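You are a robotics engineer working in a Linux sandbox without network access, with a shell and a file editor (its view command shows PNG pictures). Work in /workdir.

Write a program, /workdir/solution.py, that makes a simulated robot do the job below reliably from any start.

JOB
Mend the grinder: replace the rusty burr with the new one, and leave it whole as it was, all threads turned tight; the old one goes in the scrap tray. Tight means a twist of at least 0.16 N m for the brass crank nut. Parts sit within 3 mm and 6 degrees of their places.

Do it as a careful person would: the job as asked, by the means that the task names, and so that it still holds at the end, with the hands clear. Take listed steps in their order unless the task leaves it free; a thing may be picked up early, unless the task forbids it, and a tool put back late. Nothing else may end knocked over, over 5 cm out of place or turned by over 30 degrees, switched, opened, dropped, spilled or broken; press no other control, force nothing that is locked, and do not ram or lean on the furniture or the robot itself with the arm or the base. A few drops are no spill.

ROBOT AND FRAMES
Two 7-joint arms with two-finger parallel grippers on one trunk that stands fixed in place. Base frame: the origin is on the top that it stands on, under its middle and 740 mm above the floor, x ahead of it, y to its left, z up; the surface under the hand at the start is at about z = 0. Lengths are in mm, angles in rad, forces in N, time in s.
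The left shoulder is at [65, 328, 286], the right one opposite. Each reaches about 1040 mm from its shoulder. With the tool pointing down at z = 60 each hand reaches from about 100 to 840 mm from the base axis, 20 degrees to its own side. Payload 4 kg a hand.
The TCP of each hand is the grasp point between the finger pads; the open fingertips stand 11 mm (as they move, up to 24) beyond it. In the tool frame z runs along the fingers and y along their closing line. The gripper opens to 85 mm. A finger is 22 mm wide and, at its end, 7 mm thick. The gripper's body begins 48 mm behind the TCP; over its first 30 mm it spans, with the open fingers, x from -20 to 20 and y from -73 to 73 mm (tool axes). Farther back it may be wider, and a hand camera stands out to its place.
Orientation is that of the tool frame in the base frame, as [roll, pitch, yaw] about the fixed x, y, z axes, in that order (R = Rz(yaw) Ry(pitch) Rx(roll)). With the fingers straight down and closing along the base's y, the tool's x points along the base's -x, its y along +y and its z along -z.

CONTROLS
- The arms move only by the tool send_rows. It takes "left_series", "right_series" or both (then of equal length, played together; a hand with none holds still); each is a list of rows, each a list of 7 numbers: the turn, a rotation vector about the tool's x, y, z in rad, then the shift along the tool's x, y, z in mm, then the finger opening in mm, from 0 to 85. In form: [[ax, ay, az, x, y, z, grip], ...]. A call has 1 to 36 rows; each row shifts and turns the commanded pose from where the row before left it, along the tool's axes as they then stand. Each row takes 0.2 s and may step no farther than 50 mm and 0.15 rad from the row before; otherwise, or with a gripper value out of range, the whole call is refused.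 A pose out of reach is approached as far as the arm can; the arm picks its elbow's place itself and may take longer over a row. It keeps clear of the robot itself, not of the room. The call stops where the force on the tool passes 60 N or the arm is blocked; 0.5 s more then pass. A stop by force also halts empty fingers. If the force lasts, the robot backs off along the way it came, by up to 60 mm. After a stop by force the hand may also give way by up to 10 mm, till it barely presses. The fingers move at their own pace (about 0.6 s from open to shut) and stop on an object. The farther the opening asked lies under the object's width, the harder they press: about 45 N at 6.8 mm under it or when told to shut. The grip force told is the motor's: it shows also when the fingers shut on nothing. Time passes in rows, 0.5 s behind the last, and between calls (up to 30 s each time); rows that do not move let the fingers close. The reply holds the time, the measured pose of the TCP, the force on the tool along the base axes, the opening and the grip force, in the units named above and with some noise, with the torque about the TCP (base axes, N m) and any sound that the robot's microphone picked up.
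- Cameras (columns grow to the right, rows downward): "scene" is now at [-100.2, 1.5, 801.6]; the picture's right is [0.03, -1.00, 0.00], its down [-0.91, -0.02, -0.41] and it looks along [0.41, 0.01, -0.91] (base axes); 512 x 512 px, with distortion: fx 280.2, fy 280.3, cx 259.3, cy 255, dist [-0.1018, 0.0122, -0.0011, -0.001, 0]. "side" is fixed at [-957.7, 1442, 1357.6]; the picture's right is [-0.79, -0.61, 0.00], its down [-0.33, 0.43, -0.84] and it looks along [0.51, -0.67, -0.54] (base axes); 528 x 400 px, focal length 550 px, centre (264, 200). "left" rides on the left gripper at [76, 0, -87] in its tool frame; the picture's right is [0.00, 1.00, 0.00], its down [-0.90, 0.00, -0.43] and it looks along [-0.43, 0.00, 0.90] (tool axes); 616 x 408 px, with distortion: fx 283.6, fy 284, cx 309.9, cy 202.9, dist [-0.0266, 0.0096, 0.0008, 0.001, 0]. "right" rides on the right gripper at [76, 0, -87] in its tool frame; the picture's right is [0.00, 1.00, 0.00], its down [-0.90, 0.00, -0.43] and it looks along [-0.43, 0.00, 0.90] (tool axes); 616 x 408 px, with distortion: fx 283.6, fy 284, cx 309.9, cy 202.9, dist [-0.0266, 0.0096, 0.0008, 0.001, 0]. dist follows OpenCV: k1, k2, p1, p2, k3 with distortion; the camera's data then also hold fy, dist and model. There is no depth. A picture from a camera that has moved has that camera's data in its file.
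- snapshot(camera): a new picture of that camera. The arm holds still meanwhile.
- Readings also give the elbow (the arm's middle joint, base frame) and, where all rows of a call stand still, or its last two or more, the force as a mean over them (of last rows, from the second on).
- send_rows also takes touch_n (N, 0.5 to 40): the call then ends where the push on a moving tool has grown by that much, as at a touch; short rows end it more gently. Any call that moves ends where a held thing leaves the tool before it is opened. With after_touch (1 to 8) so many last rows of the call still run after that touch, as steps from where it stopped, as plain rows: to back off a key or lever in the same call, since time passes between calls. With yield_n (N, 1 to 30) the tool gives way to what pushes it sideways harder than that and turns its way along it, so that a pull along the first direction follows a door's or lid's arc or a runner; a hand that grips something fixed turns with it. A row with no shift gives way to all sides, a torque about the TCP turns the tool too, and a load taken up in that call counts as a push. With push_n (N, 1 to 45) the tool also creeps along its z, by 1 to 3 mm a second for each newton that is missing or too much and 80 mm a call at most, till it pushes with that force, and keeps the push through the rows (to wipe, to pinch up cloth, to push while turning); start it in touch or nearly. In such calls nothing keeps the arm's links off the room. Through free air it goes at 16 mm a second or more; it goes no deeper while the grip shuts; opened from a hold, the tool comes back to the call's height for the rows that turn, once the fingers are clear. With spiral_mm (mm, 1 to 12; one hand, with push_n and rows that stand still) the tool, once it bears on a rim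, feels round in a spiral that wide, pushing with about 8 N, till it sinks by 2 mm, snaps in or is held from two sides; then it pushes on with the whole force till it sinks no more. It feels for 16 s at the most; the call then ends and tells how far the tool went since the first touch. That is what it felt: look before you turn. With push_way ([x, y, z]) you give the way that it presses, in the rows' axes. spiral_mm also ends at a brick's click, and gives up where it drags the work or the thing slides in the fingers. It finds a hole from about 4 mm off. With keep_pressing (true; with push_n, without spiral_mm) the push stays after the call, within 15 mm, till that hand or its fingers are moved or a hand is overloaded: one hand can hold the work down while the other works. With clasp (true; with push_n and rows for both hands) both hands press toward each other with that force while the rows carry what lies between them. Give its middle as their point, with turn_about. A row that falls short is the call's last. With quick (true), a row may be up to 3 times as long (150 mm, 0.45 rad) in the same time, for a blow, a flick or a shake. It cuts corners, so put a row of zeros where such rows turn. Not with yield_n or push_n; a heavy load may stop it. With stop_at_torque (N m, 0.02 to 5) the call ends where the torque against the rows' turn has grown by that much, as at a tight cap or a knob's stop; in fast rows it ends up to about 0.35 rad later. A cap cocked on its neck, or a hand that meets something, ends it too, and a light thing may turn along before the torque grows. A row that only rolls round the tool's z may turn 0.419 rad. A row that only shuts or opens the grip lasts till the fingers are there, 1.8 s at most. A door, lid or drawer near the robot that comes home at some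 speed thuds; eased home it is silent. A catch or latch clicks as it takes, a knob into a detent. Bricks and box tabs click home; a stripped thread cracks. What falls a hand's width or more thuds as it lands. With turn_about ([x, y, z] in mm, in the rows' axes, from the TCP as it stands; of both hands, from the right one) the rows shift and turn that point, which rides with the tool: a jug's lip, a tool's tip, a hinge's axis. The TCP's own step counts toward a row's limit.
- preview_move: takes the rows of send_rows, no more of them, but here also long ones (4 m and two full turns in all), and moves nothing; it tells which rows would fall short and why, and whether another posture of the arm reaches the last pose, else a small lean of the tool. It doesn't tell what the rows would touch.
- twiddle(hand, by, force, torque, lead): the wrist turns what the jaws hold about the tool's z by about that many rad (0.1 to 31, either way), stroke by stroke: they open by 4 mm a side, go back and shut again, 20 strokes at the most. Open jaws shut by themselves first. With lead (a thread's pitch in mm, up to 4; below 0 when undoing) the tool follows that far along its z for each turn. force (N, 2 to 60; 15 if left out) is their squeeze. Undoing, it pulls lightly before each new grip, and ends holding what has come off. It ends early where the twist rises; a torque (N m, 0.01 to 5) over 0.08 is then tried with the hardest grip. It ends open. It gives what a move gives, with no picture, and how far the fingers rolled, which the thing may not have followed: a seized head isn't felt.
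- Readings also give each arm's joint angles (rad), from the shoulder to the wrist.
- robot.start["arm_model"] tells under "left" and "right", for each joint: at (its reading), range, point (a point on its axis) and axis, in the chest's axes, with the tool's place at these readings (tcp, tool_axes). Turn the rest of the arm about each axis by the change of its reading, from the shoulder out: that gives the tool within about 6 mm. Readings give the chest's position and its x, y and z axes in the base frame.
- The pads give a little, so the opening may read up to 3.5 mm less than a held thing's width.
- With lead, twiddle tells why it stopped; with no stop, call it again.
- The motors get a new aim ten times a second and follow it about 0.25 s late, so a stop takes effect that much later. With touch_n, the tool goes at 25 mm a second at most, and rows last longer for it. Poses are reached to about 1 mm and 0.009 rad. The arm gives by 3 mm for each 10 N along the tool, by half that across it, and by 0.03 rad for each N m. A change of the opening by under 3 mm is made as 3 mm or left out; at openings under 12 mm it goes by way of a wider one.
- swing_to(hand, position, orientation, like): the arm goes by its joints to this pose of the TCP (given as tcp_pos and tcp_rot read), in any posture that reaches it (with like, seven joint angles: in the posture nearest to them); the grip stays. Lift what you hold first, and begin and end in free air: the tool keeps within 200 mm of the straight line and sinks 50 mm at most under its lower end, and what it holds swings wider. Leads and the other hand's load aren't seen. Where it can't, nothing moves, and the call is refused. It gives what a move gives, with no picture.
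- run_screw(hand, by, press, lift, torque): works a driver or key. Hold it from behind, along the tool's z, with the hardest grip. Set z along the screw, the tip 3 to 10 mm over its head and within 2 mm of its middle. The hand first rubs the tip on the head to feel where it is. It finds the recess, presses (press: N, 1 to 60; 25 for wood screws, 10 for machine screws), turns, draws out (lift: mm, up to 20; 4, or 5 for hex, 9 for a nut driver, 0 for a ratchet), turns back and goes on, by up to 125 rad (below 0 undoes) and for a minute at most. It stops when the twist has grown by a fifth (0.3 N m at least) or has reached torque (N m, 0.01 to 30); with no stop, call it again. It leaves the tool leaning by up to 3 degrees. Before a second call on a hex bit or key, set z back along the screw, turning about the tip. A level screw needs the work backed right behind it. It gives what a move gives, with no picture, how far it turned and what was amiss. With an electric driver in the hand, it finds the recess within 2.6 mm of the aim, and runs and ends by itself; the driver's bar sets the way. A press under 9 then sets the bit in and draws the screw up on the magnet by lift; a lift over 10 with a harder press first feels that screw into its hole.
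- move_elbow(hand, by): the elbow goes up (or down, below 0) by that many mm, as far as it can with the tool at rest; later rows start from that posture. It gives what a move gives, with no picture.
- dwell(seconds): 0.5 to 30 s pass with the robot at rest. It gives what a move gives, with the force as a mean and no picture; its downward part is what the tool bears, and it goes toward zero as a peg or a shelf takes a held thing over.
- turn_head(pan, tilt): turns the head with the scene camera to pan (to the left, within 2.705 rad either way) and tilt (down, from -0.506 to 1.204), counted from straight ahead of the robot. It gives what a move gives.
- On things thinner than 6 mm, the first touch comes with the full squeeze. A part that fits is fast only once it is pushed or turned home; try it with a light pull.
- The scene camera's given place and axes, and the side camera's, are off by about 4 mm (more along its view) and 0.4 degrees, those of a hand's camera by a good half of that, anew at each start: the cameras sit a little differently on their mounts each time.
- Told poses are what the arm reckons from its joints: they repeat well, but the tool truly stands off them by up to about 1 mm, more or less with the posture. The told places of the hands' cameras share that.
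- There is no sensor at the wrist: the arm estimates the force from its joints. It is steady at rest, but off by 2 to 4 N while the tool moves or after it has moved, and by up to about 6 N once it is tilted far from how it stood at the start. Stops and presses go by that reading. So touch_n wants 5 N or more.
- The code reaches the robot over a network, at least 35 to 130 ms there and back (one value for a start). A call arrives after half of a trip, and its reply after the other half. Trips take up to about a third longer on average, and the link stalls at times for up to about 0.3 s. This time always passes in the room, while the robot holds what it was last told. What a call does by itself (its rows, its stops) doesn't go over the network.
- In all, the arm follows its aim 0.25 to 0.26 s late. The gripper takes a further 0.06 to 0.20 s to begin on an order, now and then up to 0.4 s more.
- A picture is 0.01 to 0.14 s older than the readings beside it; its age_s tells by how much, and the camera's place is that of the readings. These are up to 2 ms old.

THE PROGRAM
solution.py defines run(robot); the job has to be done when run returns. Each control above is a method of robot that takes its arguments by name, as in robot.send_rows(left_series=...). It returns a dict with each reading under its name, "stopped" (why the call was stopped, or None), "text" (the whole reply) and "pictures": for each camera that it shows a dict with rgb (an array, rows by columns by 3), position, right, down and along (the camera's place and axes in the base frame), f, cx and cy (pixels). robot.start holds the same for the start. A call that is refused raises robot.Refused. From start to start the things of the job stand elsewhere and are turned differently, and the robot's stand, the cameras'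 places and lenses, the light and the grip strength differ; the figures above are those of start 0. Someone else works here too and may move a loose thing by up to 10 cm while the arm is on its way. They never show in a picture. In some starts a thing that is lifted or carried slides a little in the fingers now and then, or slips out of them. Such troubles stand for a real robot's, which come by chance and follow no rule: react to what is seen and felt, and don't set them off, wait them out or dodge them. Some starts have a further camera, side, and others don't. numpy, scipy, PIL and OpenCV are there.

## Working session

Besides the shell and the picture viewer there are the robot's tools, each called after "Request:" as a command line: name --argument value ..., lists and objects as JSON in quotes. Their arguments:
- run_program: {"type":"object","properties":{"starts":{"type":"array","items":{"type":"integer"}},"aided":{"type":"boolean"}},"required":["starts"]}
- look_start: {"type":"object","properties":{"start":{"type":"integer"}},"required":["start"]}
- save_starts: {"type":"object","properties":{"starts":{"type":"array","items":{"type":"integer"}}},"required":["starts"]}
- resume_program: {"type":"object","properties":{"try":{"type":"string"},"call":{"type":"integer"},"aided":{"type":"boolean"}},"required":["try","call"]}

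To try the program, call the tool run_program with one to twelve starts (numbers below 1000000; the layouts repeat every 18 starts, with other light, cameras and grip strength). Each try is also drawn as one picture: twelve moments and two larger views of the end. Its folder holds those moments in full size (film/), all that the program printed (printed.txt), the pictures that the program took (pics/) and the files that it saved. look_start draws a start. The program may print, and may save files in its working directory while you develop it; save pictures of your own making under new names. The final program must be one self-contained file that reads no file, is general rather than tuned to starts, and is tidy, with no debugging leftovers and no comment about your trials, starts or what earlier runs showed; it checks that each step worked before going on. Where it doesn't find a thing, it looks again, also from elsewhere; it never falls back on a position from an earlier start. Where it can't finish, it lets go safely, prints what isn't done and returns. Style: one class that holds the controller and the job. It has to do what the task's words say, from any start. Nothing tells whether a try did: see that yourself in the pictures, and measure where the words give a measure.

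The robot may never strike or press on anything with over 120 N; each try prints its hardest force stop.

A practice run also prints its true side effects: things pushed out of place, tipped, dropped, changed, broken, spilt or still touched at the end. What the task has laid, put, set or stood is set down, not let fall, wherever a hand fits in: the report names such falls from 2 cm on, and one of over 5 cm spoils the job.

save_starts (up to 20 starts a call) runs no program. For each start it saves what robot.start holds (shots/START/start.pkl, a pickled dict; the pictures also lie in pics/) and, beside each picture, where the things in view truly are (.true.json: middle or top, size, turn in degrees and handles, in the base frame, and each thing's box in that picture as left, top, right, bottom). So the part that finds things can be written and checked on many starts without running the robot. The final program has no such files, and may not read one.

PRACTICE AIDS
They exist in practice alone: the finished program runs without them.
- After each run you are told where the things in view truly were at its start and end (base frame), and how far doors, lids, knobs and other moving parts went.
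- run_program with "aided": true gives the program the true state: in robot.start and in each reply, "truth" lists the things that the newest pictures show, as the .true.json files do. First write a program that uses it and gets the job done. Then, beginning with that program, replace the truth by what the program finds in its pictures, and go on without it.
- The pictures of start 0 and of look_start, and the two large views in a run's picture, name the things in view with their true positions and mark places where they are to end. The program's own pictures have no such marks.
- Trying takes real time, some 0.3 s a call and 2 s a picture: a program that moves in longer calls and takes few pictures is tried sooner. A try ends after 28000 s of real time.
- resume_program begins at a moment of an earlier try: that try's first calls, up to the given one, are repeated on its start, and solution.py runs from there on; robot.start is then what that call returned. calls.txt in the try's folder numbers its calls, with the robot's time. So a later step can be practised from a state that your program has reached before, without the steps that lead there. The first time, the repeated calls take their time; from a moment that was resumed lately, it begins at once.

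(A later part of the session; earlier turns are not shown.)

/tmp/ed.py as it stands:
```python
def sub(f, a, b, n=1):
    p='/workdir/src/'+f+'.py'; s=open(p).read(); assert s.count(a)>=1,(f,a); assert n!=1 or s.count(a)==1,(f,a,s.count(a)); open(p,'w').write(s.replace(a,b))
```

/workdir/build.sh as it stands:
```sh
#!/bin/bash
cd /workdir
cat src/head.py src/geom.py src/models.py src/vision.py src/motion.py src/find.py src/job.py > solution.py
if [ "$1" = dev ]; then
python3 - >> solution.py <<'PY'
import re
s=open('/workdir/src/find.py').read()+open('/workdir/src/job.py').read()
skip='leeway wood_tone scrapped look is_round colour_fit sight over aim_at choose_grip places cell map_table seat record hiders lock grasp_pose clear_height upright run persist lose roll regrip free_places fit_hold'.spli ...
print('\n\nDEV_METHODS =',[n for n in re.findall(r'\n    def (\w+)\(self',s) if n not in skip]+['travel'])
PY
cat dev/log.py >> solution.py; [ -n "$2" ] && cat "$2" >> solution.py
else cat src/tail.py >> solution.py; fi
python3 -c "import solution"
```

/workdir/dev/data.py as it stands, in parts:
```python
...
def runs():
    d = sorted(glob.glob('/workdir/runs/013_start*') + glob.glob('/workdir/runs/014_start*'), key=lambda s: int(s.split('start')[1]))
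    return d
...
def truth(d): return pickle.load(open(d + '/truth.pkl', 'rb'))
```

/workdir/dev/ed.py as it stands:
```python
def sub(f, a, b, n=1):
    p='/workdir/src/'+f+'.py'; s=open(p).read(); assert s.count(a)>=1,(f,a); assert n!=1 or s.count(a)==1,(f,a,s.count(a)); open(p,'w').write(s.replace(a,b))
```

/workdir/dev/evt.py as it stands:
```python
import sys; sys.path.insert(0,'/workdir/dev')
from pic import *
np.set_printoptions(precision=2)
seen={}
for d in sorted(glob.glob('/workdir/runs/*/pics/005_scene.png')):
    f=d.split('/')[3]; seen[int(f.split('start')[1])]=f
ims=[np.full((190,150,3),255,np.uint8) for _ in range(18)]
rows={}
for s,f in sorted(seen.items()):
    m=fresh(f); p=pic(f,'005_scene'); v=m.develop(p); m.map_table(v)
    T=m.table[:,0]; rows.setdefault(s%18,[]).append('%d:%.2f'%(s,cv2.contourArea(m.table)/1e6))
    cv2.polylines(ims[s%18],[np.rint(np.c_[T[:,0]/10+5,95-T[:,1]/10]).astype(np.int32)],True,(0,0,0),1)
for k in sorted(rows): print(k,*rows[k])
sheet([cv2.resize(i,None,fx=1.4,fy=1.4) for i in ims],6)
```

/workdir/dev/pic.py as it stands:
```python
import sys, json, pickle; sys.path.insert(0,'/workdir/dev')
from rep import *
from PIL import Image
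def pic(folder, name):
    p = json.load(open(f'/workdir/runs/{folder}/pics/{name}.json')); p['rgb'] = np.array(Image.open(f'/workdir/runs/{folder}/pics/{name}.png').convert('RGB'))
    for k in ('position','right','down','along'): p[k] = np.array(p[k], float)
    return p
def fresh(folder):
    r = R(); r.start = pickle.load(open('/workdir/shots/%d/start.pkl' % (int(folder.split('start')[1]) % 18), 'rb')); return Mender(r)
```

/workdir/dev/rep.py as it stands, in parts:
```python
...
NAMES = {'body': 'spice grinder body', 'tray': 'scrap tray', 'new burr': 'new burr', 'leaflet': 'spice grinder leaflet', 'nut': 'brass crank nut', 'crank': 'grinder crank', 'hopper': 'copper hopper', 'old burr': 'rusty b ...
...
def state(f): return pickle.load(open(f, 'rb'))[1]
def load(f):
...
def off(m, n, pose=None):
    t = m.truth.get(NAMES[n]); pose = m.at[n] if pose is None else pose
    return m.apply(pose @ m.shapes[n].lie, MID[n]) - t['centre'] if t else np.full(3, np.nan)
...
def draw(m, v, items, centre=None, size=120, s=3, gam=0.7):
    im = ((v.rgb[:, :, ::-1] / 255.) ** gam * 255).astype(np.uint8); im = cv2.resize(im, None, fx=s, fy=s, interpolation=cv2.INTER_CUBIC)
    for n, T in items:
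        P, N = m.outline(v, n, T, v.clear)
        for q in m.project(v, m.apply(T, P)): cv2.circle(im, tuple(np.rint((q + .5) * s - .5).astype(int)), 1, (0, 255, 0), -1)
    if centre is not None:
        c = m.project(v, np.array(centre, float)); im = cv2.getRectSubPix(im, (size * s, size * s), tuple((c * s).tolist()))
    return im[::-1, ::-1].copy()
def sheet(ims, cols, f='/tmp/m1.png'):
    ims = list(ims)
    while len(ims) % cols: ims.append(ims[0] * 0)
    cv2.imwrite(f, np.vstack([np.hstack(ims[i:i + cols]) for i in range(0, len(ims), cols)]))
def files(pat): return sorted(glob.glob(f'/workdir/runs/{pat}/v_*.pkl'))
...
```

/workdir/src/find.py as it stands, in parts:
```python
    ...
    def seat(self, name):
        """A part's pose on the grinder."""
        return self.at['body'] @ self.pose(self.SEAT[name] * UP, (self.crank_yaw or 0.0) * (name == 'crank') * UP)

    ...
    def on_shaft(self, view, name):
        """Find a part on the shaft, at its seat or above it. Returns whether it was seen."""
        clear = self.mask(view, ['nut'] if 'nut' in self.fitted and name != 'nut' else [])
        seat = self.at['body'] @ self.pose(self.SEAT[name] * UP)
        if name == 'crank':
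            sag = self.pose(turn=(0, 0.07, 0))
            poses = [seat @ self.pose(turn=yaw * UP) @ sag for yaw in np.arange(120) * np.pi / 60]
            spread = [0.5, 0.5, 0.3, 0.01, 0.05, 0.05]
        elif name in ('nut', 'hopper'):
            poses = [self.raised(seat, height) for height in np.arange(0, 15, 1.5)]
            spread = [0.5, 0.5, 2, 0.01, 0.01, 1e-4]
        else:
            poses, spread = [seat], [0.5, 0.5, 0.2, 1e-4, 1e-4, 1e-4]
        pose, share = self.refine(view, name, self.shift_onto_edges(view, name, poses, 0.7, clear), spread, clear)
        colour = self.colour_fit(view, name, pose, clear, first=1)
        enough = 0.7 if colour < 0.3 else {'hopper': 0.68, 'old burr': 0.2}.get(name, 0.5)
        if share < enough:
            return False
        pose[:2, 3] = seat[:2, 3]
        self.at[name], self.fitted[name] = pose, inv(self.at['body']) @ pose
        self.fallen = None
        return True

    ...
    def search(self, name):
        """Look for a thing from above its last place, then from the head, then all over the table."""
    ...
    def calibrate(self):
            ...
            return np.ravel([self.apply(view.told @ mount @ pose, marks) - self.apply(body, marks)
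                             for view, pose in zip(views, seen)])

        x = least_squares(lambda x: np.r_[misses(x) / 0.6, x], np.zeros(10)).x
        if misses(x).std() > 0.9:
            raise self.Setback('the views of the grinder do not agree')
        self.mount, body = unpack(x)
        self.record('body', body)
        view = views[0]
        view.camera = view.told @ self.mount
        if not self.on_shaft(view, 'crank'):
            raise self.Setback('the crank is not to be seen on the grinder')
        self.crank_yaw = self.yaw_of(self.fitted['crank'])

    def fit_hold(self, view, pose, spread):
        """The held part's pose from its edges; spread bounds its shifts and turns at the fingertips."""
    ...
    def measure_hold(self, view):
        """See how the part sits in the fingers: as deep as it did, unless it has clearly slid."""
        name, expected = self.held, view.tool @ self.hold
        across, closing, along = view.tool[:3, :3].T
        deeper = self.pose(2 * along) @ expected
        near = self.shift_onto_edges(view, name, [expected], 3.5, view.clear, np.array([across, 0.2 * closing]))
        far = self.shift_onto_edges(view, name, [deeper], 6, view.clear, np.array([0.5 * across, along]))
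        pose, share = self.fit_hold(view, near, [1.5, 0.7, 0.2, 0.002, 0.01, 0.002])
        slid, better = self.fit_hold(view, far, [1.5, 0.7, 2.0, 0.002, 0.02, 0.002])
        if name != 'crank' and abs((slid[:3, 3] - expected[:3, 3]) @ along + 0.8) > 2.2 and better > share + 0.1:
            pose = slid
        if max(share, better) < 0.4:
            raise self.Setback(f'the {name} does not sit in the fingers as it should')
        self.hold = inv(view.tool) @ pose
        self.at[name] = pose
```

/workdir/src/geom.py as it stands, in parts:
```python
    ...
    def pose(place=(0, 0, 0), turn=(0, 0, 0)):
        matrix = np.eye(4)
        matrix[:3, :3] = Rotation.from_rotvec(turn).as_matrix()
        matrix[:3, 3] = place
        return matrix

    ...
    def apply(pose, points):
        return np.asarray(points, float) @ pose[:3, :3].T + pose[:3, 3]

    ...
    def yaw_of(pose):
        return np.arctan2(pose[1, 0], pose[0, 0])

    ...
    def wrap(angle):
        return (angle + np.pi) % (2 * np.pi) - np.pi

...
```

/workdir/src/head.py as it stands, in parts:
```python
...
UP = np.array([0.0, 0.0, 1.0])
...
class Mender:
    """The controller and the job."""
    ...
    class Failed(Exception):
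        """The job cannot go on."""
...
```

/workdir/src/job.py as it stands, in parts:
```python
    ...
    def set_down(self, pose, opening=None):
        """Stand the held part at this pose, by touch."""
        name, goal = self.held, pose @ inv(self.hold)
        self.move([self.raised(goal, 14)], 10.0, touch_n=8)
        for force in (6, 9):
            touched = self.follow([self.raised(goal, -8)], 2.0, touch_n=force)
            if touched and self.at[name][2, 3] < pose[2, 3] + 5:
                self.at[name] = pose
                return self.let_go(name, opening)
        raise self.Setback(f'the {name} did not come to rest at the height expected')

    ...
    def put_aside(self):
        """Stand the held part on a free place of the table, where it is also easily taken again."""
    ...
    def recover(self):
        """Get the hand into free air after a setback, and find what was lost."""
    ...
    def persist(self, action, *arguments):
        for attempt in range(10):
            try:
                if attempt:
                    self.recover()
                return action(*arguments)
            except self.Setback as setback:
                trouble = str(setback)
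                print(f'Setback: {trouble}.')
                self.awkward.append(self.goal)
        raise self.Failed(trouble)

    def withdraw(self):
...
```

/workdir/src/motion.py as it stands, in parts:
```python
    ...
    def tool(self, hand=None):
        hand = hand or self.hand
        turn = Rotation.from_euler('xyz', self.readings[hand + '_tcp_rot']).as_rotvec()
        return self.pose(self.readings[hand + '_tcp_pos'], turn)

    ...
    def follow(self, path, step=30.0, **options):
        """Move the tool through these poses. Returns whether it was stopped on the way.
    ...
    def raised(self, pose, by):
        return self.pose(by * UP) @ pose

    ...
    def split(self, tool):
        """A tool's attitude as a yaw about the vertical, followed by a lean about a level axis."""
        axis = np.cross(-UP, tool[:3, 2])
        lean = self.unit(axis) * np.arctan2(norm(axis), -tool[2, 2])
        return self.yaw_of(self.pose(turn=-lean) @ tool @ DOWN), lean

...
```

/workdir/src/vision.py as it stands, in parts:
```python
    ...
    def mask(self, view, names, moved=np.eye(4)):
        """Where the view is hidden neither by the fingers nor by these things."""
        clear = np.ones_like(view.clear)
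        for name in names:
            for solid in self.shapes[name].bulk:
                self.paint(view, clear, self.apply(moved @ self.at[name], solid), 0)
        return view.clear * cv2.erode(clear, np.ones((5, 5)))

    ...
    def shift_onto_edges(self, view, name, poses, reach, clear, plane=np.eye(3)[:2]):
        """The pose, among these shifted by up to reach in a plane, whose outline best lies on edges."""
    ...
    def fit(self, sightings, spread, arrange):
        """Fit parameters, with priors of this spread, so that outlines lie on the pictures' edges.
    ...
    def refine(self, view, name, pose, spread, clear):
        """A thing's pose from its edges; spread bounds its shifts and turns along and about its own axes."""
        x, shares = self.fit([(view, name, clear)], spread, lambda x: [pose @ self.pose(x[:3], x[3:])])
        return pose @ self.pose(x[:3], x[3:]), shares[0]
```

```bash
cd /workdir && grep -e 'refine crank' runs/051_start96/log.txt | sed 's/  */ /g' | head -4; echo; grep -e 'fit_hold' -e RAISED -e 'refine crank' runs/051_start104/log.txt | sed 's/  */ /g' | cut -c1-150; echo; grep -B1 -e 'RAISED' runs/051_start106/log.txt | sed 's/  */ /g' | cut -c1-150;  grep -e 'refine new burr' runs/051_start106/log.txt | sed 's/  */ /g' | cut -c1-150
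```

```text
 29.1 refine crank 0 share 0.67 [ 390.1 -122.4 145.4] tilt 4.7 est-true [ 0.8 -0.2 0.3] tilt 4
 50.9 refine crank 0 share 0.65 [ 389.9 -123. 145.3] tilt 4.6 est-true [ 0.6 -0.5 0.3] tilt 4
 73.3 refine crank 0 share 0.66 [ 390.1 -122.5 145.4] tilt 4.6 est-true [ 0.8 -0.3 0.4] tilt 4
 95.1 refine crank 0 share 0.67 [ 390. -122.5 145.4] tilt 4.6 est-true [ 0.7 -0.1 0.4] tilt 4

 38.8 refine crank 0 share 0.92 [244.2 64.6 145.1] tilt 3.9 est-true [-1. -0.2 0.6] tilt 4
 179.4 fit_hold share 1.00 [-4.5 0. 25.4] tilt 0.1 est-true [-1.9 -0.5 0. ] tilt 0
 179.4 fit_hold share 0.98 [-3.8 0.1 24.5] tilt 0.2 est-true [-1.3 -0.2 0.9] tilt 0
 207.2 refine crank 0 share 0.84 [243.6 65.4 145.1] tilt 2.7 est-true [-1.7 1. 1.4] tilt 4
 221.0 fit_hold share 0.59 [25.6 -1.8 22. ] tilt 0.5 est-true [-2.1 0.3 1.4] tilt 1
 221.0 fit_hold share 0.38 [23.3 -0.5 24.5] tilt 0.3 est-true [ 0. -1.1 -0.7] tilt 1
 242.3 refine crank 0 share 0.84 [558.5 221.2 0.2] tilt 0.0 est-true [ 0. -0.7 0.2] tilt 0
 267.4 fit_hold share 0.82 [ 0.3 1.3 66.8] tilt 0.2 est-true [-0.9 -1.4 1.5] tilt 1
 267.4 fit_hold share 0.83 [-0. 1.3 67.1] tilt 0.3 est-true [-1. -1.1 1.2] tilt 1
 312.3 fit_hold share 0.81 [-13.5 0.4 24.9] tilt 0.2 est-true [-1.3 -0.5 -0.5] tilt 0
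 312.3 fit_hold share 0.86 [-12.3 0.5 23.6] tilt 0.3 est-true [-1.4 -0.5 1.3] tilt 0
 362.8 fit_hold share 0.79 [-12.6 -0.6 24.7] tilt 0.3 est-true [-1. -0.2 0.8] tilt 0
 362.8 fit_hold share 0.76 [-12.3 -0.7 24.2] tilt 1.0 est-true [-1. -0.3 1.4] tilt 0
 379.4 fit_hold share 0.47 [-16.3 -0.2 24.7] tilt 0.2 est-true [-1.4 0.2 -1.7] tilt 0
 379.4 fit_hold share 0.76 [-14.3 0.7 21.7] tilt 0.2 est-true [-1.4 -0.7 1.8] tilt 0
 415.7 fit_hold share 0.97 [ 0.1 0.8 67. ] tilt 0.3 est-true [-1.6 -0.2 0.6] tilt 1
 415.7 fit_hold share 0.97 [ 0.1 0.8 66.8] tilt 0.3 est-true [-1.5 -0.2 0.8] tilt 1
 423.5 fit_hold share 0.84 [ 1.7 2.3 66.9] tilt 0.0 est-true [-0.6 -1.1 0.8] tilt 0
 423.5 fit_hold share 0.90 [ 1.8 2.3 66.7] tilt 0.0 est-true [-0.5 -1.3 1. ] tilt 0
 450.8 refine crank 0 share 0.84 [558.4 221. 0.6] tilt 0.0 est-true [-0.1 -0.9 0.6] tilt 0
 455.9 refine crank 0 share 0.78 [558.8 221.3 1.3] tilt 0.0 est-true [ 0.3 -0.7 1.3] tilt 0
 455.9 refine crank 0 share 0.71 [558.6 221.4 0.6] tilt 0.0 est-true [ 0.1 -0.7 0.6] tilt 0
 460.5 fit_hold share 0.65 [25. 1.3 25. ] tilt 0.2 est-true [-0.6 -1. 0.6] tilt 0
 460.5 fit_hold share 0.58 [22.7 1. 31.6] tilt 0.4 est-true [-3. -0.2 -6.4] tilt 0
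 468.5 fit_hold share 0.29 [27.8 -0.2 25. ] tilt 0.2 est-true [-1.1 2. 1.5] tilt 1
 468.5 fit_hold share 0.18 [21.8 0.6 28.4] tilt 0.3 est-true [ 2.1 -3. -1.9] tilt 1
 468.5 !! RAISED Setback the crank does not sit in the fingers as it should
 473.6 fit_hold share 0.37 [26.6 -0.5 25. ] tilt 0.2 est-true [-0.3 0.6 0.8] tilt 1
 473.6 fit_hold share 0.23 [23. 0.5 27. ] tilt 0.3 est-true [ 2.2 -2.4 -1.5] tilt 1
 473.6 !! RAISED Setback the crank does not sit in the fingers as it should
 478.7 fit_hold share 0.41 [26.6 -0.8 25. ] tilt 0.3 est-true [-1.4 0.8 1. ] tilt 1
 478.7 fit_hold share 0.24 [22.2 0.3 28. ] tilt 0.3 est-true [ 1.4 -2.6 -2.1] tilt 1
 495.7 refine crank 0 share 0.87 [243.7 65.1 144.9] tilt 2.4 est-true [-1.9 -0.3 1.4] tilt 4
 519.3 fit_hold share 0.98 [-0.3 1.4 26.2] tilt 0.5 est-true [-2. 0. -0.2] tilt 0
 519.3 fit_hold share 0.98 [ 0.5 1.4 25.2] tilt 0.3 est-true [-1.2 -0.3 0.8] tilt 0
 525.4 fit_hold share 0.94 [ 0.6 1.5 26.2] tilt 0.2 est-true [-1.3 -0.5 0. ] tilt 0
 525.4 fit_hold share 0.95 [ 1.4 1.5 25.3] tilt 0.4 est-true [-0.9 -1.1 0.9] tilt 0

 538.9 #291 send_ro 13 [ 562.4 -183.7 240.7] w 20.0 F [-0.6 -0.4 -1.5] q [ 0.4 0.6 0.3 1.3 -0.2 1.3 0.2] ez 642 est-true [-47.4 120.3 215. ] tilt 0 he
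 538.9 !! RAISED Setback the nut has slipped out of the fingers
 338.0 refine new burr 0 share 0.78 [ 276.8 -128.8 0.3] tilt 0.0 est-true [-0.2 0.2 0.3] tilt 0
 338.0 refine new burr 0 share 0.73 [ 276.9 -128.8 0.3] tilt 0.0 est-true [-0.1 0.2 0.3] tilt 0
 344.7 refine new burr 0 share 0.73 [ 277.4 -128.6 1.2] tilt 0.0 est-true [0.4 0.4 1.2] tilt 0
 344.7 refine new burr 0 share 0.74 [ 277.4 -128.6 1. ] tilt 0.0 est-true [0.4 0.4 1. ] tilt 0
 380.6 refine new burr 0 share 0.57 [461.2 -59.8 75. ] tilt 0.0 est-true [ 0.2 0.2 -0. ] tilt 0
```

```bash
cd /workdir && grep PIC runs/051_start104/log.txt | awk '$1>455 && $1<480' | sed 's/  */ /g'; cat > /tmp/a.py <<'E'
import sys; sys.path.insert(0,'/workdir/dev')
from rep import *
ims=[]
for f in files('051_start104'):
    st=state(f)
    if st['held']=='crank':
        m,v=load(f); T=v.tool@m.hold; print(f[-9:],m.wood,v.tool[:3,3])
        c=m.apply(T,(30,0,10))
        ims.append(np.vstack([draw(m,v,[],c,200,2,1.0),draw(m,v,[('crank',T)],c,200,2,0.5)]))
sheet(ims[:4],4)
E
python3 /tmp/a.py
```

```text
 455.9 #232 PIC 34
 460.5 #236 PIC 35
 467.6 #239 PIC 36
 468.5 #241 PIC 37
 472.6 #245 PIC 38
 473.6 #247 PIC 39
 477.8 #251 PIC 40
 478.7 #253 PIC 41
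v_011.pkl [ 5.   0.2 -0.3] [252.6  43.6 220.8]
v_035.pkl [ 4.9  0.2 -0.3] [533.4 225.5  70.5]
v_036.pkl [ 5.   0.2 -0.3] [253.2  42.  223.2]
v_037.pkl [ 5.   0.2 -0.3] [252.6  42.5 223.4]
v_038.pkl [ 5.1  0.2 -0.3] [252.2  42.1 222.7]
v_039.pkl [ 4.9  0.2 -0.3] [252.2  42.3 222.7]
v_040.pkl [ 5.   0.2 -0.3] [252.2  42.6 223.1]
v_041.pkl [ 5.   0.2 -0.3] [253.3  42.6 223. ]
```

View /tmp/m1.png

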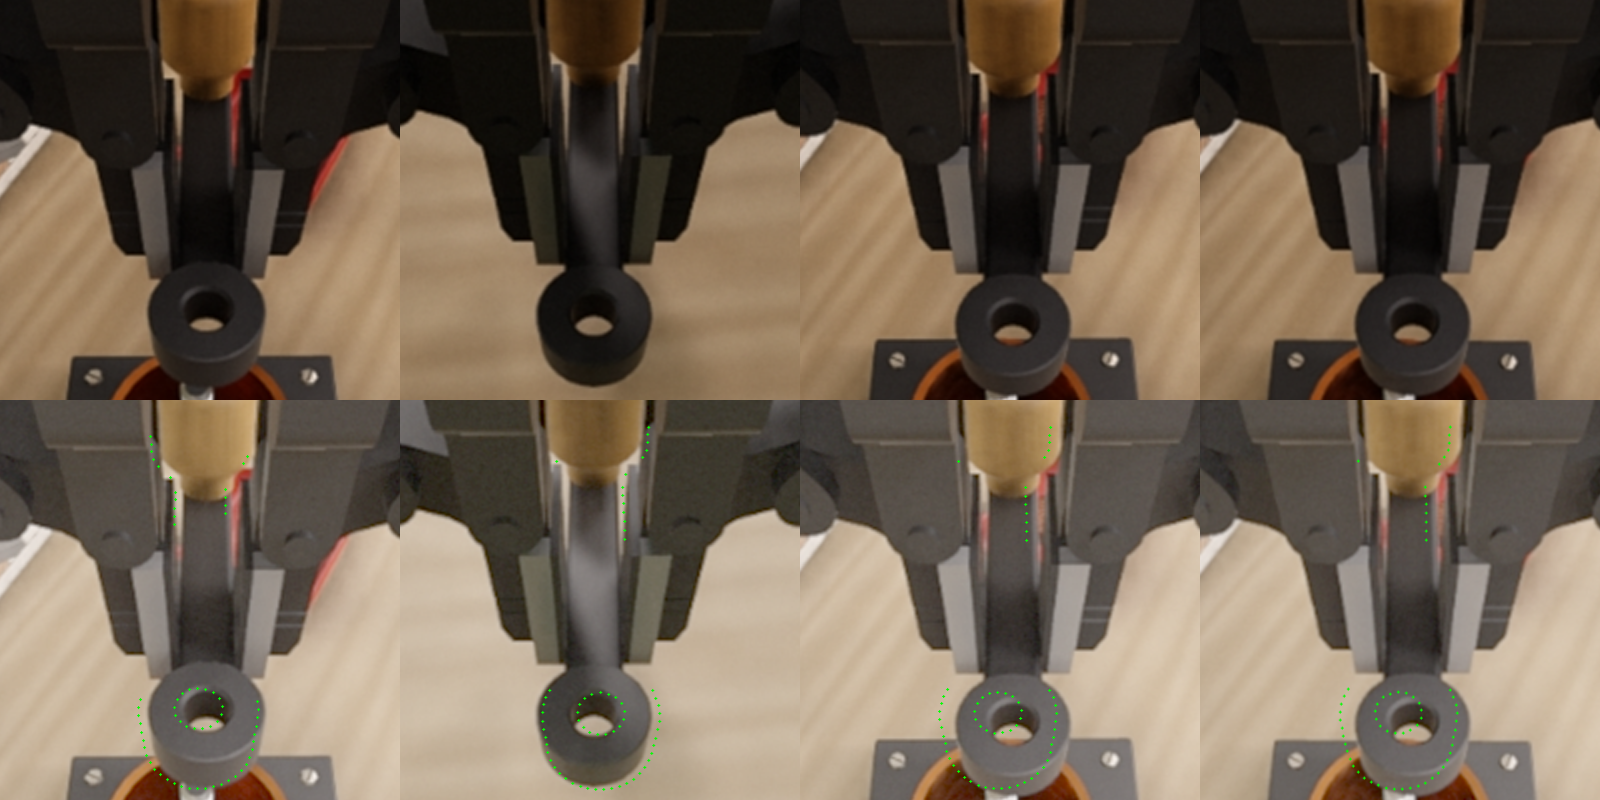

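```bash
cd /workdir && cat > /tmp/a.py <<'E'
import sys; sys.path.insert(0,'/workdir/dev')
from rep import *
from multiprocessing import Pool
def one(f):
    st=state(f)
    if not st['held'] or st.get('variants',{}).get(st['held'],0): return None
    m,v=load(f); n=m.held; E=v.tool@m.hold; ax,cl,al=v.tool[:3,:3].T; out=[]
    for w in (0.2,1.0):
        near=m.shift_onto_edges(v,n,[E],3.5,v.clear,np.array([ax,w*cl]))
        T,sh=m.fit_hold(v,near,[1.5,0.7,0.2,0.002,0.01,0.002]); out.append((sh,(inv(v.tool)@T)[:3,3],off(m,n,T)))
    return f[14:],n,out,m.hold[:3,3]
fs=files('049_*')+files('051_*')+files('036_*')
with Pool(2) as p: res=[r for r in p.map(one,fs,8) if r]
print(len(res))
for f,n,(a,b),h in res:
    if norm(a[1]-b[1])>0.45: print(f,n,'%.2f %.2f'%(a[0],b[0]),h,a[1],b[1],'err',a[2],b[2])
for n in Mender.GRIPS:
    for k in (0,1): print(n,k,np.percentile([r[2][k][0] for r in res if r[1]==n],[0,5,25,50]).round(2).tolist())
E
time python3 /tmp/a.py
```

```text
507
049_start86/v_019.pkl old burr 0.38 0.53 [-12.9  -1.5  24.8] [-11.1   0.   24.8] [-12.    0.8  24.7] err [ 1.7 -0.5  2.1] [ 1.  -1.3  1.6]
051_start104/v_024.pkl new burr 0.46 0.44 [-12.6  -0.6  24.7] [-16.6  -0.5  24.7] [-16.5   1.4  24.7] err [-1.3  0.4 -1.3] [-0.6 -1.4 -1.2]
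051_start104/v_025.pkl new burr 0.47 0.41 [-12.6  -0.6  24.7] [-16.3  -0.2  24.7] [-16.6   1.7  24.7] err [-1.4  0.2 -1.7] [-1.  -1.6 -1.9]
051_start104/v_036.pkl crank 0.37 0.62 [25.   1.3 25. ] [26.7 -0.6 24.9] [27. -2. 25.] err [-0.5  1.3  1.2] [-1.9  1.   1.1]
051_start104/v_037.pkl crank 0.29 0.60 [25.   1.3 25. ] [27.8 -0.2 25. ] [26.9 -1.8 25. ] err [-1.1  2.   1.5] [-2.2  0.5  1.4]
051_start104/v_038.pkl crank 0.43 0.55 [25.   1.3 25. ] [26.3 -0.6 25.1] [27.3 -1.8 25. ] err [-0.3  0.2  0.8] [-1.9  0.5  0.6]
051_start104/v_039.pkl crank 0.37 0.57 [25.   1.3 25. ] [26.6 -0.5 25. ] [26.9 -1.7 25. ] err [-0.3  0.6  0.8] [-1.5  0.3  0.7]
051_start104/v_040.pkl crank 0.40 0.60 [25.   1.3 25. ] [26.3 -0.6 25. ] [26.7 -1.8 25. ] err [-0.3  0.6  1.2] [-1.6  0.3  1.1]
051_start104/v_041.pkl crank 0.41 0.62 [25.   1.3 25. ] [26.6 -0.8 25. ] [26.9 -1.9 24.9] err [-1.4  0.8  1. ] [-2.6  0.6  0.9]
036_start42/v_025.pkl new burr 0.68 0.56 [-12.8   0.2  23.9] [-14.1   0.4  23.8] [-14.1  -0.3  23.9] err [ 0.4 -0.3 -0.1] [-0.3 -0.4 -0.1]
036_start50/v_011.pkl crank 0.52 0.38 [25.8  0.  23.3] [26.7 -2.  23.1] [26.6 -2.4 23.2] err [-1.9 -0.8  1.3] [-2.3 -1.   1.4]
036_start50/v_018.pkl old burr 0.25 0.45 [-12.   -0.4  24.8] [-13.6   0.6  24.8] [-14.9   2.1  24.8] err [ 0.5 -0.8  0.5] [-0.8 -2.1 -0.4]
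036_start50/v_019.pkl old burr 0.38 0.47 [-12.   -0.4  24.8] [-16.2   0.7  24.8] [-16.6   1.4  24.7] err [-1.6 -1.4 -1.3] [-2.1 -2.  -1.6]
036_start51/v_035.pkl crank 0.49 0.48 [25.9  0.  24.6] [25.8 -1.3 24.7] [26.1 -2.  24.7] err [ 1.4 -0.8  1.1] [ 2.1 -0.7  1.1]
036_start52/v_018.pkl old burr 0.39 0.38 [-13.    1.   25.1] [-14.    0.2  25. ] [-13.7   0.8  25. ] err [-0.2 -0.8 -0.7] [ 0.5 -0.8 -0.5]
nut 0 [0.8, 0.87, 0.92, 0.94]
nut 1 [0.81, 0.85, 0.92, 0.95]
crank 0 [0.29, 0.4, 0.48, 0.54]
crank 1 [0.38, 0.42, 0.5, 0.55]
hopper 0 [0.49, 0.8, 0.88, 0.9]
hopper 1 [0.48, 0.78, 0.88, 0.91]
old burr 0 [0.25, 0.45, 0.57, 0.7]
old burr 1 [0.38, 0.47, 0.57, 0.71]
new burr 0 [0.46, 0.59, 0.68, 0.75]
new burr 1 [0.41, 0.57, 0.66, 0.75]
real	0m46.413s
user	1m21.126s
sys	0m7.064s
```

```bash
cd /workdir && cat > /tmp/b.py <<'E'
import sys; sys.path.insert(0,'/workdir/dev')
from rep import *
from multiprocessing import Pool
def one(d):
    fs=sorted(glob.glob(d+'/v_*.pkl')); sts=[state(f) for f in fs[:12]]
    k=next((i for i,s in enumerate(sts) if np.abs(s['mount']-np.eye(4)).max()>0),None)
    if k is None: return None
    out=[]
    for f in fs[k-4:k]:
        m,v=load(f); m.mount=sts[k]['mount']; v.camera=v.told@m.mount; m.at['body']=sts[k]['at']['body']
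        clear=m.mask(v,['nut']); seat=m.at['body']@m.pose(145*UP); sag=m.pose(turn=(0,0.07,0))
        true=np.radians(m.truth[NAMES['crank']]['yaw'])-m.yaw_of(seat); yaws=np.arange(120)*np.pi/60; r=[]
        for ys in (yaws,yaws[np.abs(m.wrap(yaws-true))>0.25]):
            T,sh=m.refine(v,'crank',m.shift_onto_edges(v,'crank',[seat@m.pose(turn=y*UP)@sag for y in ys],0.7,clear),[0.5,0.5,0.3,0.01,0.05,0.05],clear)
            r+=[sh,np.degrees(m.wrap(m.yaw_of(T)-m.yaw_of(seat)-true))]
        out.append(r)
    return d[14:],np.array(out)
ds=sorted(glob.glob('/workdir/runs/049_*')+glob.glob('/workdir/runs/051_*')+glob.glob('/workdir/runs/036_*'))
with Pool(2) as p:
    for r in p.map(one,ds):
        if r: print(r[0],'right',r[1][:,0].round(2).tolist(),r[1][:,1],'wrong',r[1][:,2].round(2).tolist())
E
time python3 /tmp/b.py
```

```text
036_start36 right [0.87, 0.62, 0.83, 0.52] [-0.1 -0.3 -0.3  0.3] wrong [0.17, 0.16, 0.12, 0.19]
036_start38 right [0.86, 0.78, 0.86, 0.75] [-0.2 -0.  -0.1  0. ] wrong [0.19, 0.15, 0.15, 0.17]
036_start39 right [0.74, 0.66, 0.71, 0.84] [-1.1 -0.1 -0.6 -0.6] wrong [0.13, 0.19, 0.23, 0.25]
036_start42 right [0.76, 0.62, 0.75, 0.87] [-1.   0.  -0.8 -0.5] wrong [0.19, 0.14, 0.14, 0.21]
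036_start44 right [0.75, 0.62, 0.67, 0.74] [-0.8  0.4 -0.7 -0.2] wrong [0.14, 0.22, 0.07, 0.16]
036_start45 right [0.83, 0.89, 0.83, 0.65] [ 0.3  0.3  0.2 -0.2] wrong [0.19, 0.13, 0.18, 0.13]
036_start46 right [0.86, 0.68, 0.8, 0.7] [-0.   0.6 -0.3  0.4] wrong [0.14, 0.27, 0.11, 0.14]
036_start47 right [0.74, 0.75, 0.76, 0.83] [-0.8  0.2 -0.9 -0.2] wrong [0.13, 0.18, 0.08, 0.25]
036_start50 right [0.85, 0.66, 0.85, 0.54] [ 0.   0.1 -0.3  0.1] wrong [0.17, 0.14, 0.17, 0.14]
036_start51 right [0.9, 0.78, 0.88, 0.69] [-0.6 -1.1 -0.5 -0.6] wrong [0.23, 0.26, 0.26, 0.17]
036_start52 right [0.89, 0.66, 0.89, 0.61] [-0.  -0.  -0.3  0.1] wrong [0.19, 0.2, 0.28, 0.12]
036_start53 right [0.82, 0.76, 0.81, 0.78] [0.6 0.6 0.5 0.1] wrong [0.17, 0.2, 0.16, 0.28]
049_start84 right [0.87, 0.75, 0.85, 0.64] [-0.6 -0.6 -0.7 -0.9] wrong [0.07, 0.27, 0.13, 0.17]
049_start85 right [0.73, 0.67, 0.77, 0.9] [-0.4  0.1 -0.7 -0. ] wrong [0.23, 0.1, 0.23, 0.24]
049_start86 right [0.85, 0.69, 0.8, 0.53] [-0.4 -0.2 -0.4 -0.1] wrong [0.15, 0.12, 0.25, 0.17]
049_start87 right [0.88, 0.76, 0.74, 0.71] [-0.3 -0.6 -0.2 -0.5] wrong [0.28, 0.15, 0.27, 0.23]
049_start88 right [0.89, 0.65, 0.87, 0.65] [-0.1 -0.3 -0.2 -0.1] wrong [0.19, 0.19, 0.24, 0.1]
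049_start89 right [0.76, 0.7, 0.75, 0.68] [ 0.3  0.7  0.4 -0.2] wrong [0.12, 0.19, 0.13, 0.3]
049_start90 right [0.9, 0.63, 0.95, 0.67] [ 0.  -0.1 -0.1  0.8] wrong [0.15, 0.25, 0.18, 0.23]
049_start91 right [0.88, 0.67, 0.84, 0.62] [-0.5 -0.1 -0.3 -0.5] wrong [0.16, 0.23, 0.14, 0.13]
049_start92 right [0.81, 0.72, 0.78, 0.53] [-0.2 -0.2 -0.2  0.3] wrong [0.13, 0.2, 0.14, 0.2]
049_start93 right [0.75, 0.67, 0.73, 0.84] [-1.  -0.4 -0.7 -0.7] wrong [0.19, 0.14, 0.16, 0.19]
049_start94 right [0.79, 0.63, 0.85, 0.56] [-0.2  0.2 -0.3 -0.2] wrong [0.18, 0.22, 0.09, 0.13]
049_start95 right [0.92, 0.74, 0.96, 0.56] [-0.  -0.2 -0.3 -0.1] wrong [0.2, 0.14, 0.21, 0.24]
051_start104 right [0.92, 0.77, 0.92, 0.56] [-0.   0.2 -0.4  0.4] wrong [0.12, 0.24, 0.14, 0.13]
051_start105 right [0.88, 0.82, 0.95, 0.71] [-0.6 -1.1 -0.4 -0.6] wrong [0.21, 0.27, 0.31, 0.17]
051_start106 right [0.84, 0.66, 0.86, 0.59] [-0.  -0.1 -0.1  0.5] wrong [0.26, 0.24, 0.25, 0.23]
051_start96 right [0.66, 0.67, 0.7, 0.71] [-1.   0.3 -1.  -0.4] wrong [0.18, 0.21, 0.05, 0.21]
real	0m39.075s
user	1m7.613s
sys	0m0.837s
```

```bash
cd /workdir && cat > /tmp/e12.py <<'E'
import sys; sys.path.insert(0,'/workdir/dev')
from ed import sub
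sub('find', """        near = self.shift_onto_edges(view, name, [expected], 3.5, view.clear, np.array([across, 0.2 * closing]))
        far = self.shift_onto_edges(view, name, [deeper], 6, view.clear, np.array([0.5 * across, along]))
        pose, share = self.fit_hold(view, near, [1.5, 0.7, 0.2, 0.002, 0.01, 0.002])
""", """        near = [self.shift_onto_edges(view, name, [expected], 3.5, view.clear, np.array([across, play * closing]))
                for play in (0.2, 1.0)]
        far = self.shift_onto_edges(view, name, [deeper], 6, view.clear, np.array([0.5 * across, along]))
        pose, share = max((self.fit_hold(view, start, [1.5, 0.7, 0.2, 0.002, 0.01, 0.002]) for start in near),
                          key=lambda fit: fit[1])
""")
sub('find', """        \"\"\"See how the part sits in the fingers: as deep as it did, unless it has clearly slid.\"\"\"
""", """        \"\"\"See how the part sits in the fingers, which have sideways play: as deep as it did, unless it has slid.\"\"\"
""")
sub('find', "if max(share, better) < 0.4:", "if max(share, better) < 0.35:")
sub('find', """        view = views[0]
        view.camera = view.told @ self.mount
        if not self.on_shaft(view, 'crank'):
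""", """        for view in views:
            view.camera = view.told @ self.mount
        if not any(self.on_shaft(view, 'crank') for view in views):
""")
sub('find', "enough = 0.7 if colour < 0.3 else", "enough = 0.7 if colour < 0.3 and name != 'crank' else")
sub('job', """        \"\"\"Stand the held part at this pose, by touch.\"\"\"
""", """        \"\"\"Stand the held part at this pose, by touch. One that has slid in the fingers comes to rest earlier.\"\"\"
""")
sub('job', """        for force in (6, 9):
            touched = self.follow([self.raised(goal, -8)], 2.0, touch_n=force)
            if touched and self.at[name][2, 3] < pose[2, 3] + 5:
""", """        for force, early in ((6, 5), (9, 12)):
            touched = self.follow([self.raised(goal, -8)], 2.0, touch_n=force)
            if touched and self.at[name][2, 3] < pose[2, 3] + early:
""")
sub('job', """        for attempt in range(10):
            try:
                if attempt:
                    self.recover()
                return action(*arguments)
            except self.Setback as setback:
                trouble = str(setback)
                print(f'Setback: {trouble}.')
                self.awkward.append(self.goal)
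        raise self.Failed(trouble)
""", """        \"\"\"Try a step until it works. After the same setback twice, a held part is set down to be gripped anew.\"\"\"
        troubles = []
        while len(troubles) < 10:
            try:
                if troubles:
                    self.recover()
                if self.held and troubles and troubles[-2:].count(troubles[-1]) == 2:
                    self.put_aside()
                return action(*arguments)
            except self.Setback as setback:
                troubles.append(str(setback))
                print(f'Setback: {setback}.')
                self.awkward.append(self.goal)
        raise self.Failed(troubles[-1])
""")
E
python3 /tmp/e12.py; for n in 'old burr' 'new burr' hopper crank nut; do echo "$n: $(grep -h -A1 "> on_shaft $n" runs/049_*/log.txt runs/051_*/log.txt runs/036_*/log.txt | grep refine | sed 's/.*share //' | awk '{print $1}' | sort -n | head -14 | tr '\n' ' ')"; done; echo; for n in body tray 'old burr' 'new burr' hopper crank nut; do echo "$n: $(cat runs/049_*/log.txt runs/051_*/log.txt runs/036_*/log.txt | python3 -c "
import sys,re
L=sys.stdin.read().split('\n'); out=[]
for i,l in enumerate(L):
    if re.search('> locate $n',l):
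        sh=[];j=i+1
        while j<len(L) and not re.search(r'= (True|False)',L[j]):
            m=re.search(r'refine.*share ([0-9.]+)',L[j]); j+=1
            if m: sh.append(float(m.group(1)))
        if sh: out.append(max(sh))
print(len(out),sorted(out)[:14])")"; done; ls runs/050_start106/pics | grep png | tr '\n' ' '
```

```text
old burr: 0.39 0.66 0.71 0.73 0.75 0.79 0.82 0.82 0.84 0.85 0.86 0.89 0.91 0.91 
new burr: 0.52 0.55 0.55 0.56 0.57 0.58 0.63 0.64 0.66 0.66 0.69 0.69 0.70 0.70 
hopper: 0.78 0.80 0.81 0.81 0.82 0.82 0.83 0.83 0.83 0.83 0.83 0.83 0.84 0.84 
crank: 0.62 0.64 0.65 0.65 0.66 0.67 0.67 0.68 0.70 0.70 0.71 0.72 0.73 0.73 
nut: 0.83 0.84 0.85 0.85 0.86 0.87 0.87 0.87 0.87 0.88 0.88 0.88 0.88 0.88 

body: 606 [0.79, 0.79, 0.8, 0.8, 0.8, 0.8, 0.81, 0.81, 0.82, 0.82, 0.82, 0.82, 0.82, 0.82]
tray: 90 [0.0, 0.0, 0.35, 0.37, 0.37, 0.41, 0.42, 0.46, 0.47, 0.49, 0.5, 0.51, 0.51, 0.53]
old burr: 97 [0.39, 0.41, 0.41, 0.42, 0.42, 0.42, 0.42, 0.43, 0.43, 0.44, 0.44, 0.44, 0.45, 0.45]
new burr: 192 [0.0, 0.0, 0.08, 0.08, 0.09, 0.09, 0.12, 0.14, 0.14, 0.15, 0.15, 0.18, 0.18, 0.24]
hopper: 85 [0.64, 0.75, 0.75, 0.77, 0.77, 0.77, 0.78, 0.78, 0.79, 0.8, 0.8, 0.81, 0.82, 0.82]
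crank: 103 [0.53, 0.58, 0.58, 0.61, 0.62, 0.62, 0.64, 0.64, 0.64, 0.64, 0.65, 0.65, 0.65, 0.65]
nut: 112 [0.08, 0.09, 0.29, 0.34, 0.4, 0.73, 0.74, 0.75, 0.77, 0.78, 0.78, 0.79, 0.79, 0.81]
000_left.png 000_right.png 000_scene.png 000_side.png 005_scene.png 009_right.png 012_right.png 017_right.png 021_right.png 024_right.png 031_right.png 123_right.png 132_right.png 138_right.png 147_right.png 157_right.png 162_right.png 171_right.png 181_right.png 186_right.png 195_right.png 200_right.png 202_right.png 207_right.png 213_right.png 221_right.png 224_right.png 229_right.png 233_right.png 239_right.png 241_right.png 249_right.png 254_right.png 260_right.png 269_right.png 273_right.png 275_right.png 285_right.png 290_right.png 294_right.png 299_right.png 303_right.png 305_right.png 312_right.png 318_right.png 325_right.png 329_right.png 334_right.png 336_right.png 350_right.png 356_right.png 364_right.png 368_right.png 372_right.png 374_right.png 472_right.png 
```

```bash
cd /workdir && cat > dev/miss.py <<'E'
import sys,re,glob
for pat in sys.argv[1:]:
  for f in sorted(glob.glob(f'/workdir/runs/{pat}_*/log.txt')):
    L=open(f).read().split('\n'); out=[]; pic=0
    for i,l in enumerate(L):
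        m=re.search(r'PIC (\d+)',l)
        if m: pic=m.group(1)
        m=re.search(r'> locate ([a-z ]+)',l)
        if m:
            sh=[0];j=i+1
            while j<len(L) and not re.search(r'= (True|False)',L[j]):
                k=re.search(r'refine.*share ([0-9.]+)',L[j]); j+=1
                if k: sh.append(float(k.group(1)))
            if max(sh)<0.56: out.append('%s#%s:%.2f'%(m.group(1).strip().replace(' burr',''),pic,max(sh)))
    if out: print(f[14:-8],*out)
E
python3 dev/miss.py 049 051 036
```

```text
049_start86 crank#38:0.53
049_start92 tray#18:0.54
051_start106 nut inf#46:0.34 nut inf#48:0.08 nut inf#49:0.40 nut inf#50:0.29 nut inf#51:0.09
036_start36 old#20:0.49 old#22:0.51 old#24:0.47 old#26:0.55 old#28:0.51 old#30:0.41 old#33:0.49 old#36:0.54 old#38:0.51 old#40:0.50 old#42:0.51 old#44:0.47 old#46:0.46 old#48:0.44 old#50:0.45 old#52:0.44 old#54:0.46 old#56:0.43 old#58:0.44 old#60:0.42 old#62:0.47 old#64:0.42 old#66:0.45 old#68:0.42 old#70:0.41 old#72:0.39 old#75:0.46 old#78:0.42 old#81:0.48 old#83:0.43 old#85:0.50 old#87:0.52
036_start39 tray#18:0.35
036_start44 tray#18:0.47 tray inf#19:0.41
036_start46 tray#18:0.37
036_start47 tray#18:0.50 tray inf#21:0.55 tray inf#22:0.49 tray inf#23:0.42 tray inf#24:0.00 tray inf#25:0.37 tray inf#26:0.00 tray#28:0.54 tray#30:0.51 tray inf#31:0.51 tray inf#32:0.54 tray inf#36:0.46 tray inf#37:0.55 tray#38:0.53
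036_start50 new inf#42:0.00 new inf#43:0.18 new inf#53:0.15 new inf#62:0.18 new inf#63:0.12 new inf#64:0.08 new inf#67:0.15 new inf#68:0.09 new inf#81:0.08 new inf#82:0.24 new inf#135:0.00 new inf#151:0.14 new inf#152:0.14 new inf#153:0.09 new inf#156:0.35 new inf#175:0.29
036_start51 tray#18:0.55
```

```bash
cd /workdir && python3 - <<'E'
import sys; sys.path.insert(0,'/workdir/dev')
from ed import sub
sub('find', """        enough = 0.7 if colour < 0.3 and name != 'crank' else {'hopper': 0.68, 'old burr': 0.2}.get(name, 0.5)
        if share < enough:
""", """        enough = {'hopper': 0.68, 'old burr': 0.2, 'new burr': 0.35}.get(name, 0.5)
        if share < (enough if colour > 0.3 or name == 'crank' else 0.7):
""")
E
./build.sh dev && awk 'length>120 {print FILENAME": "FNR}' src/*.py
```

```text
(no output)
```

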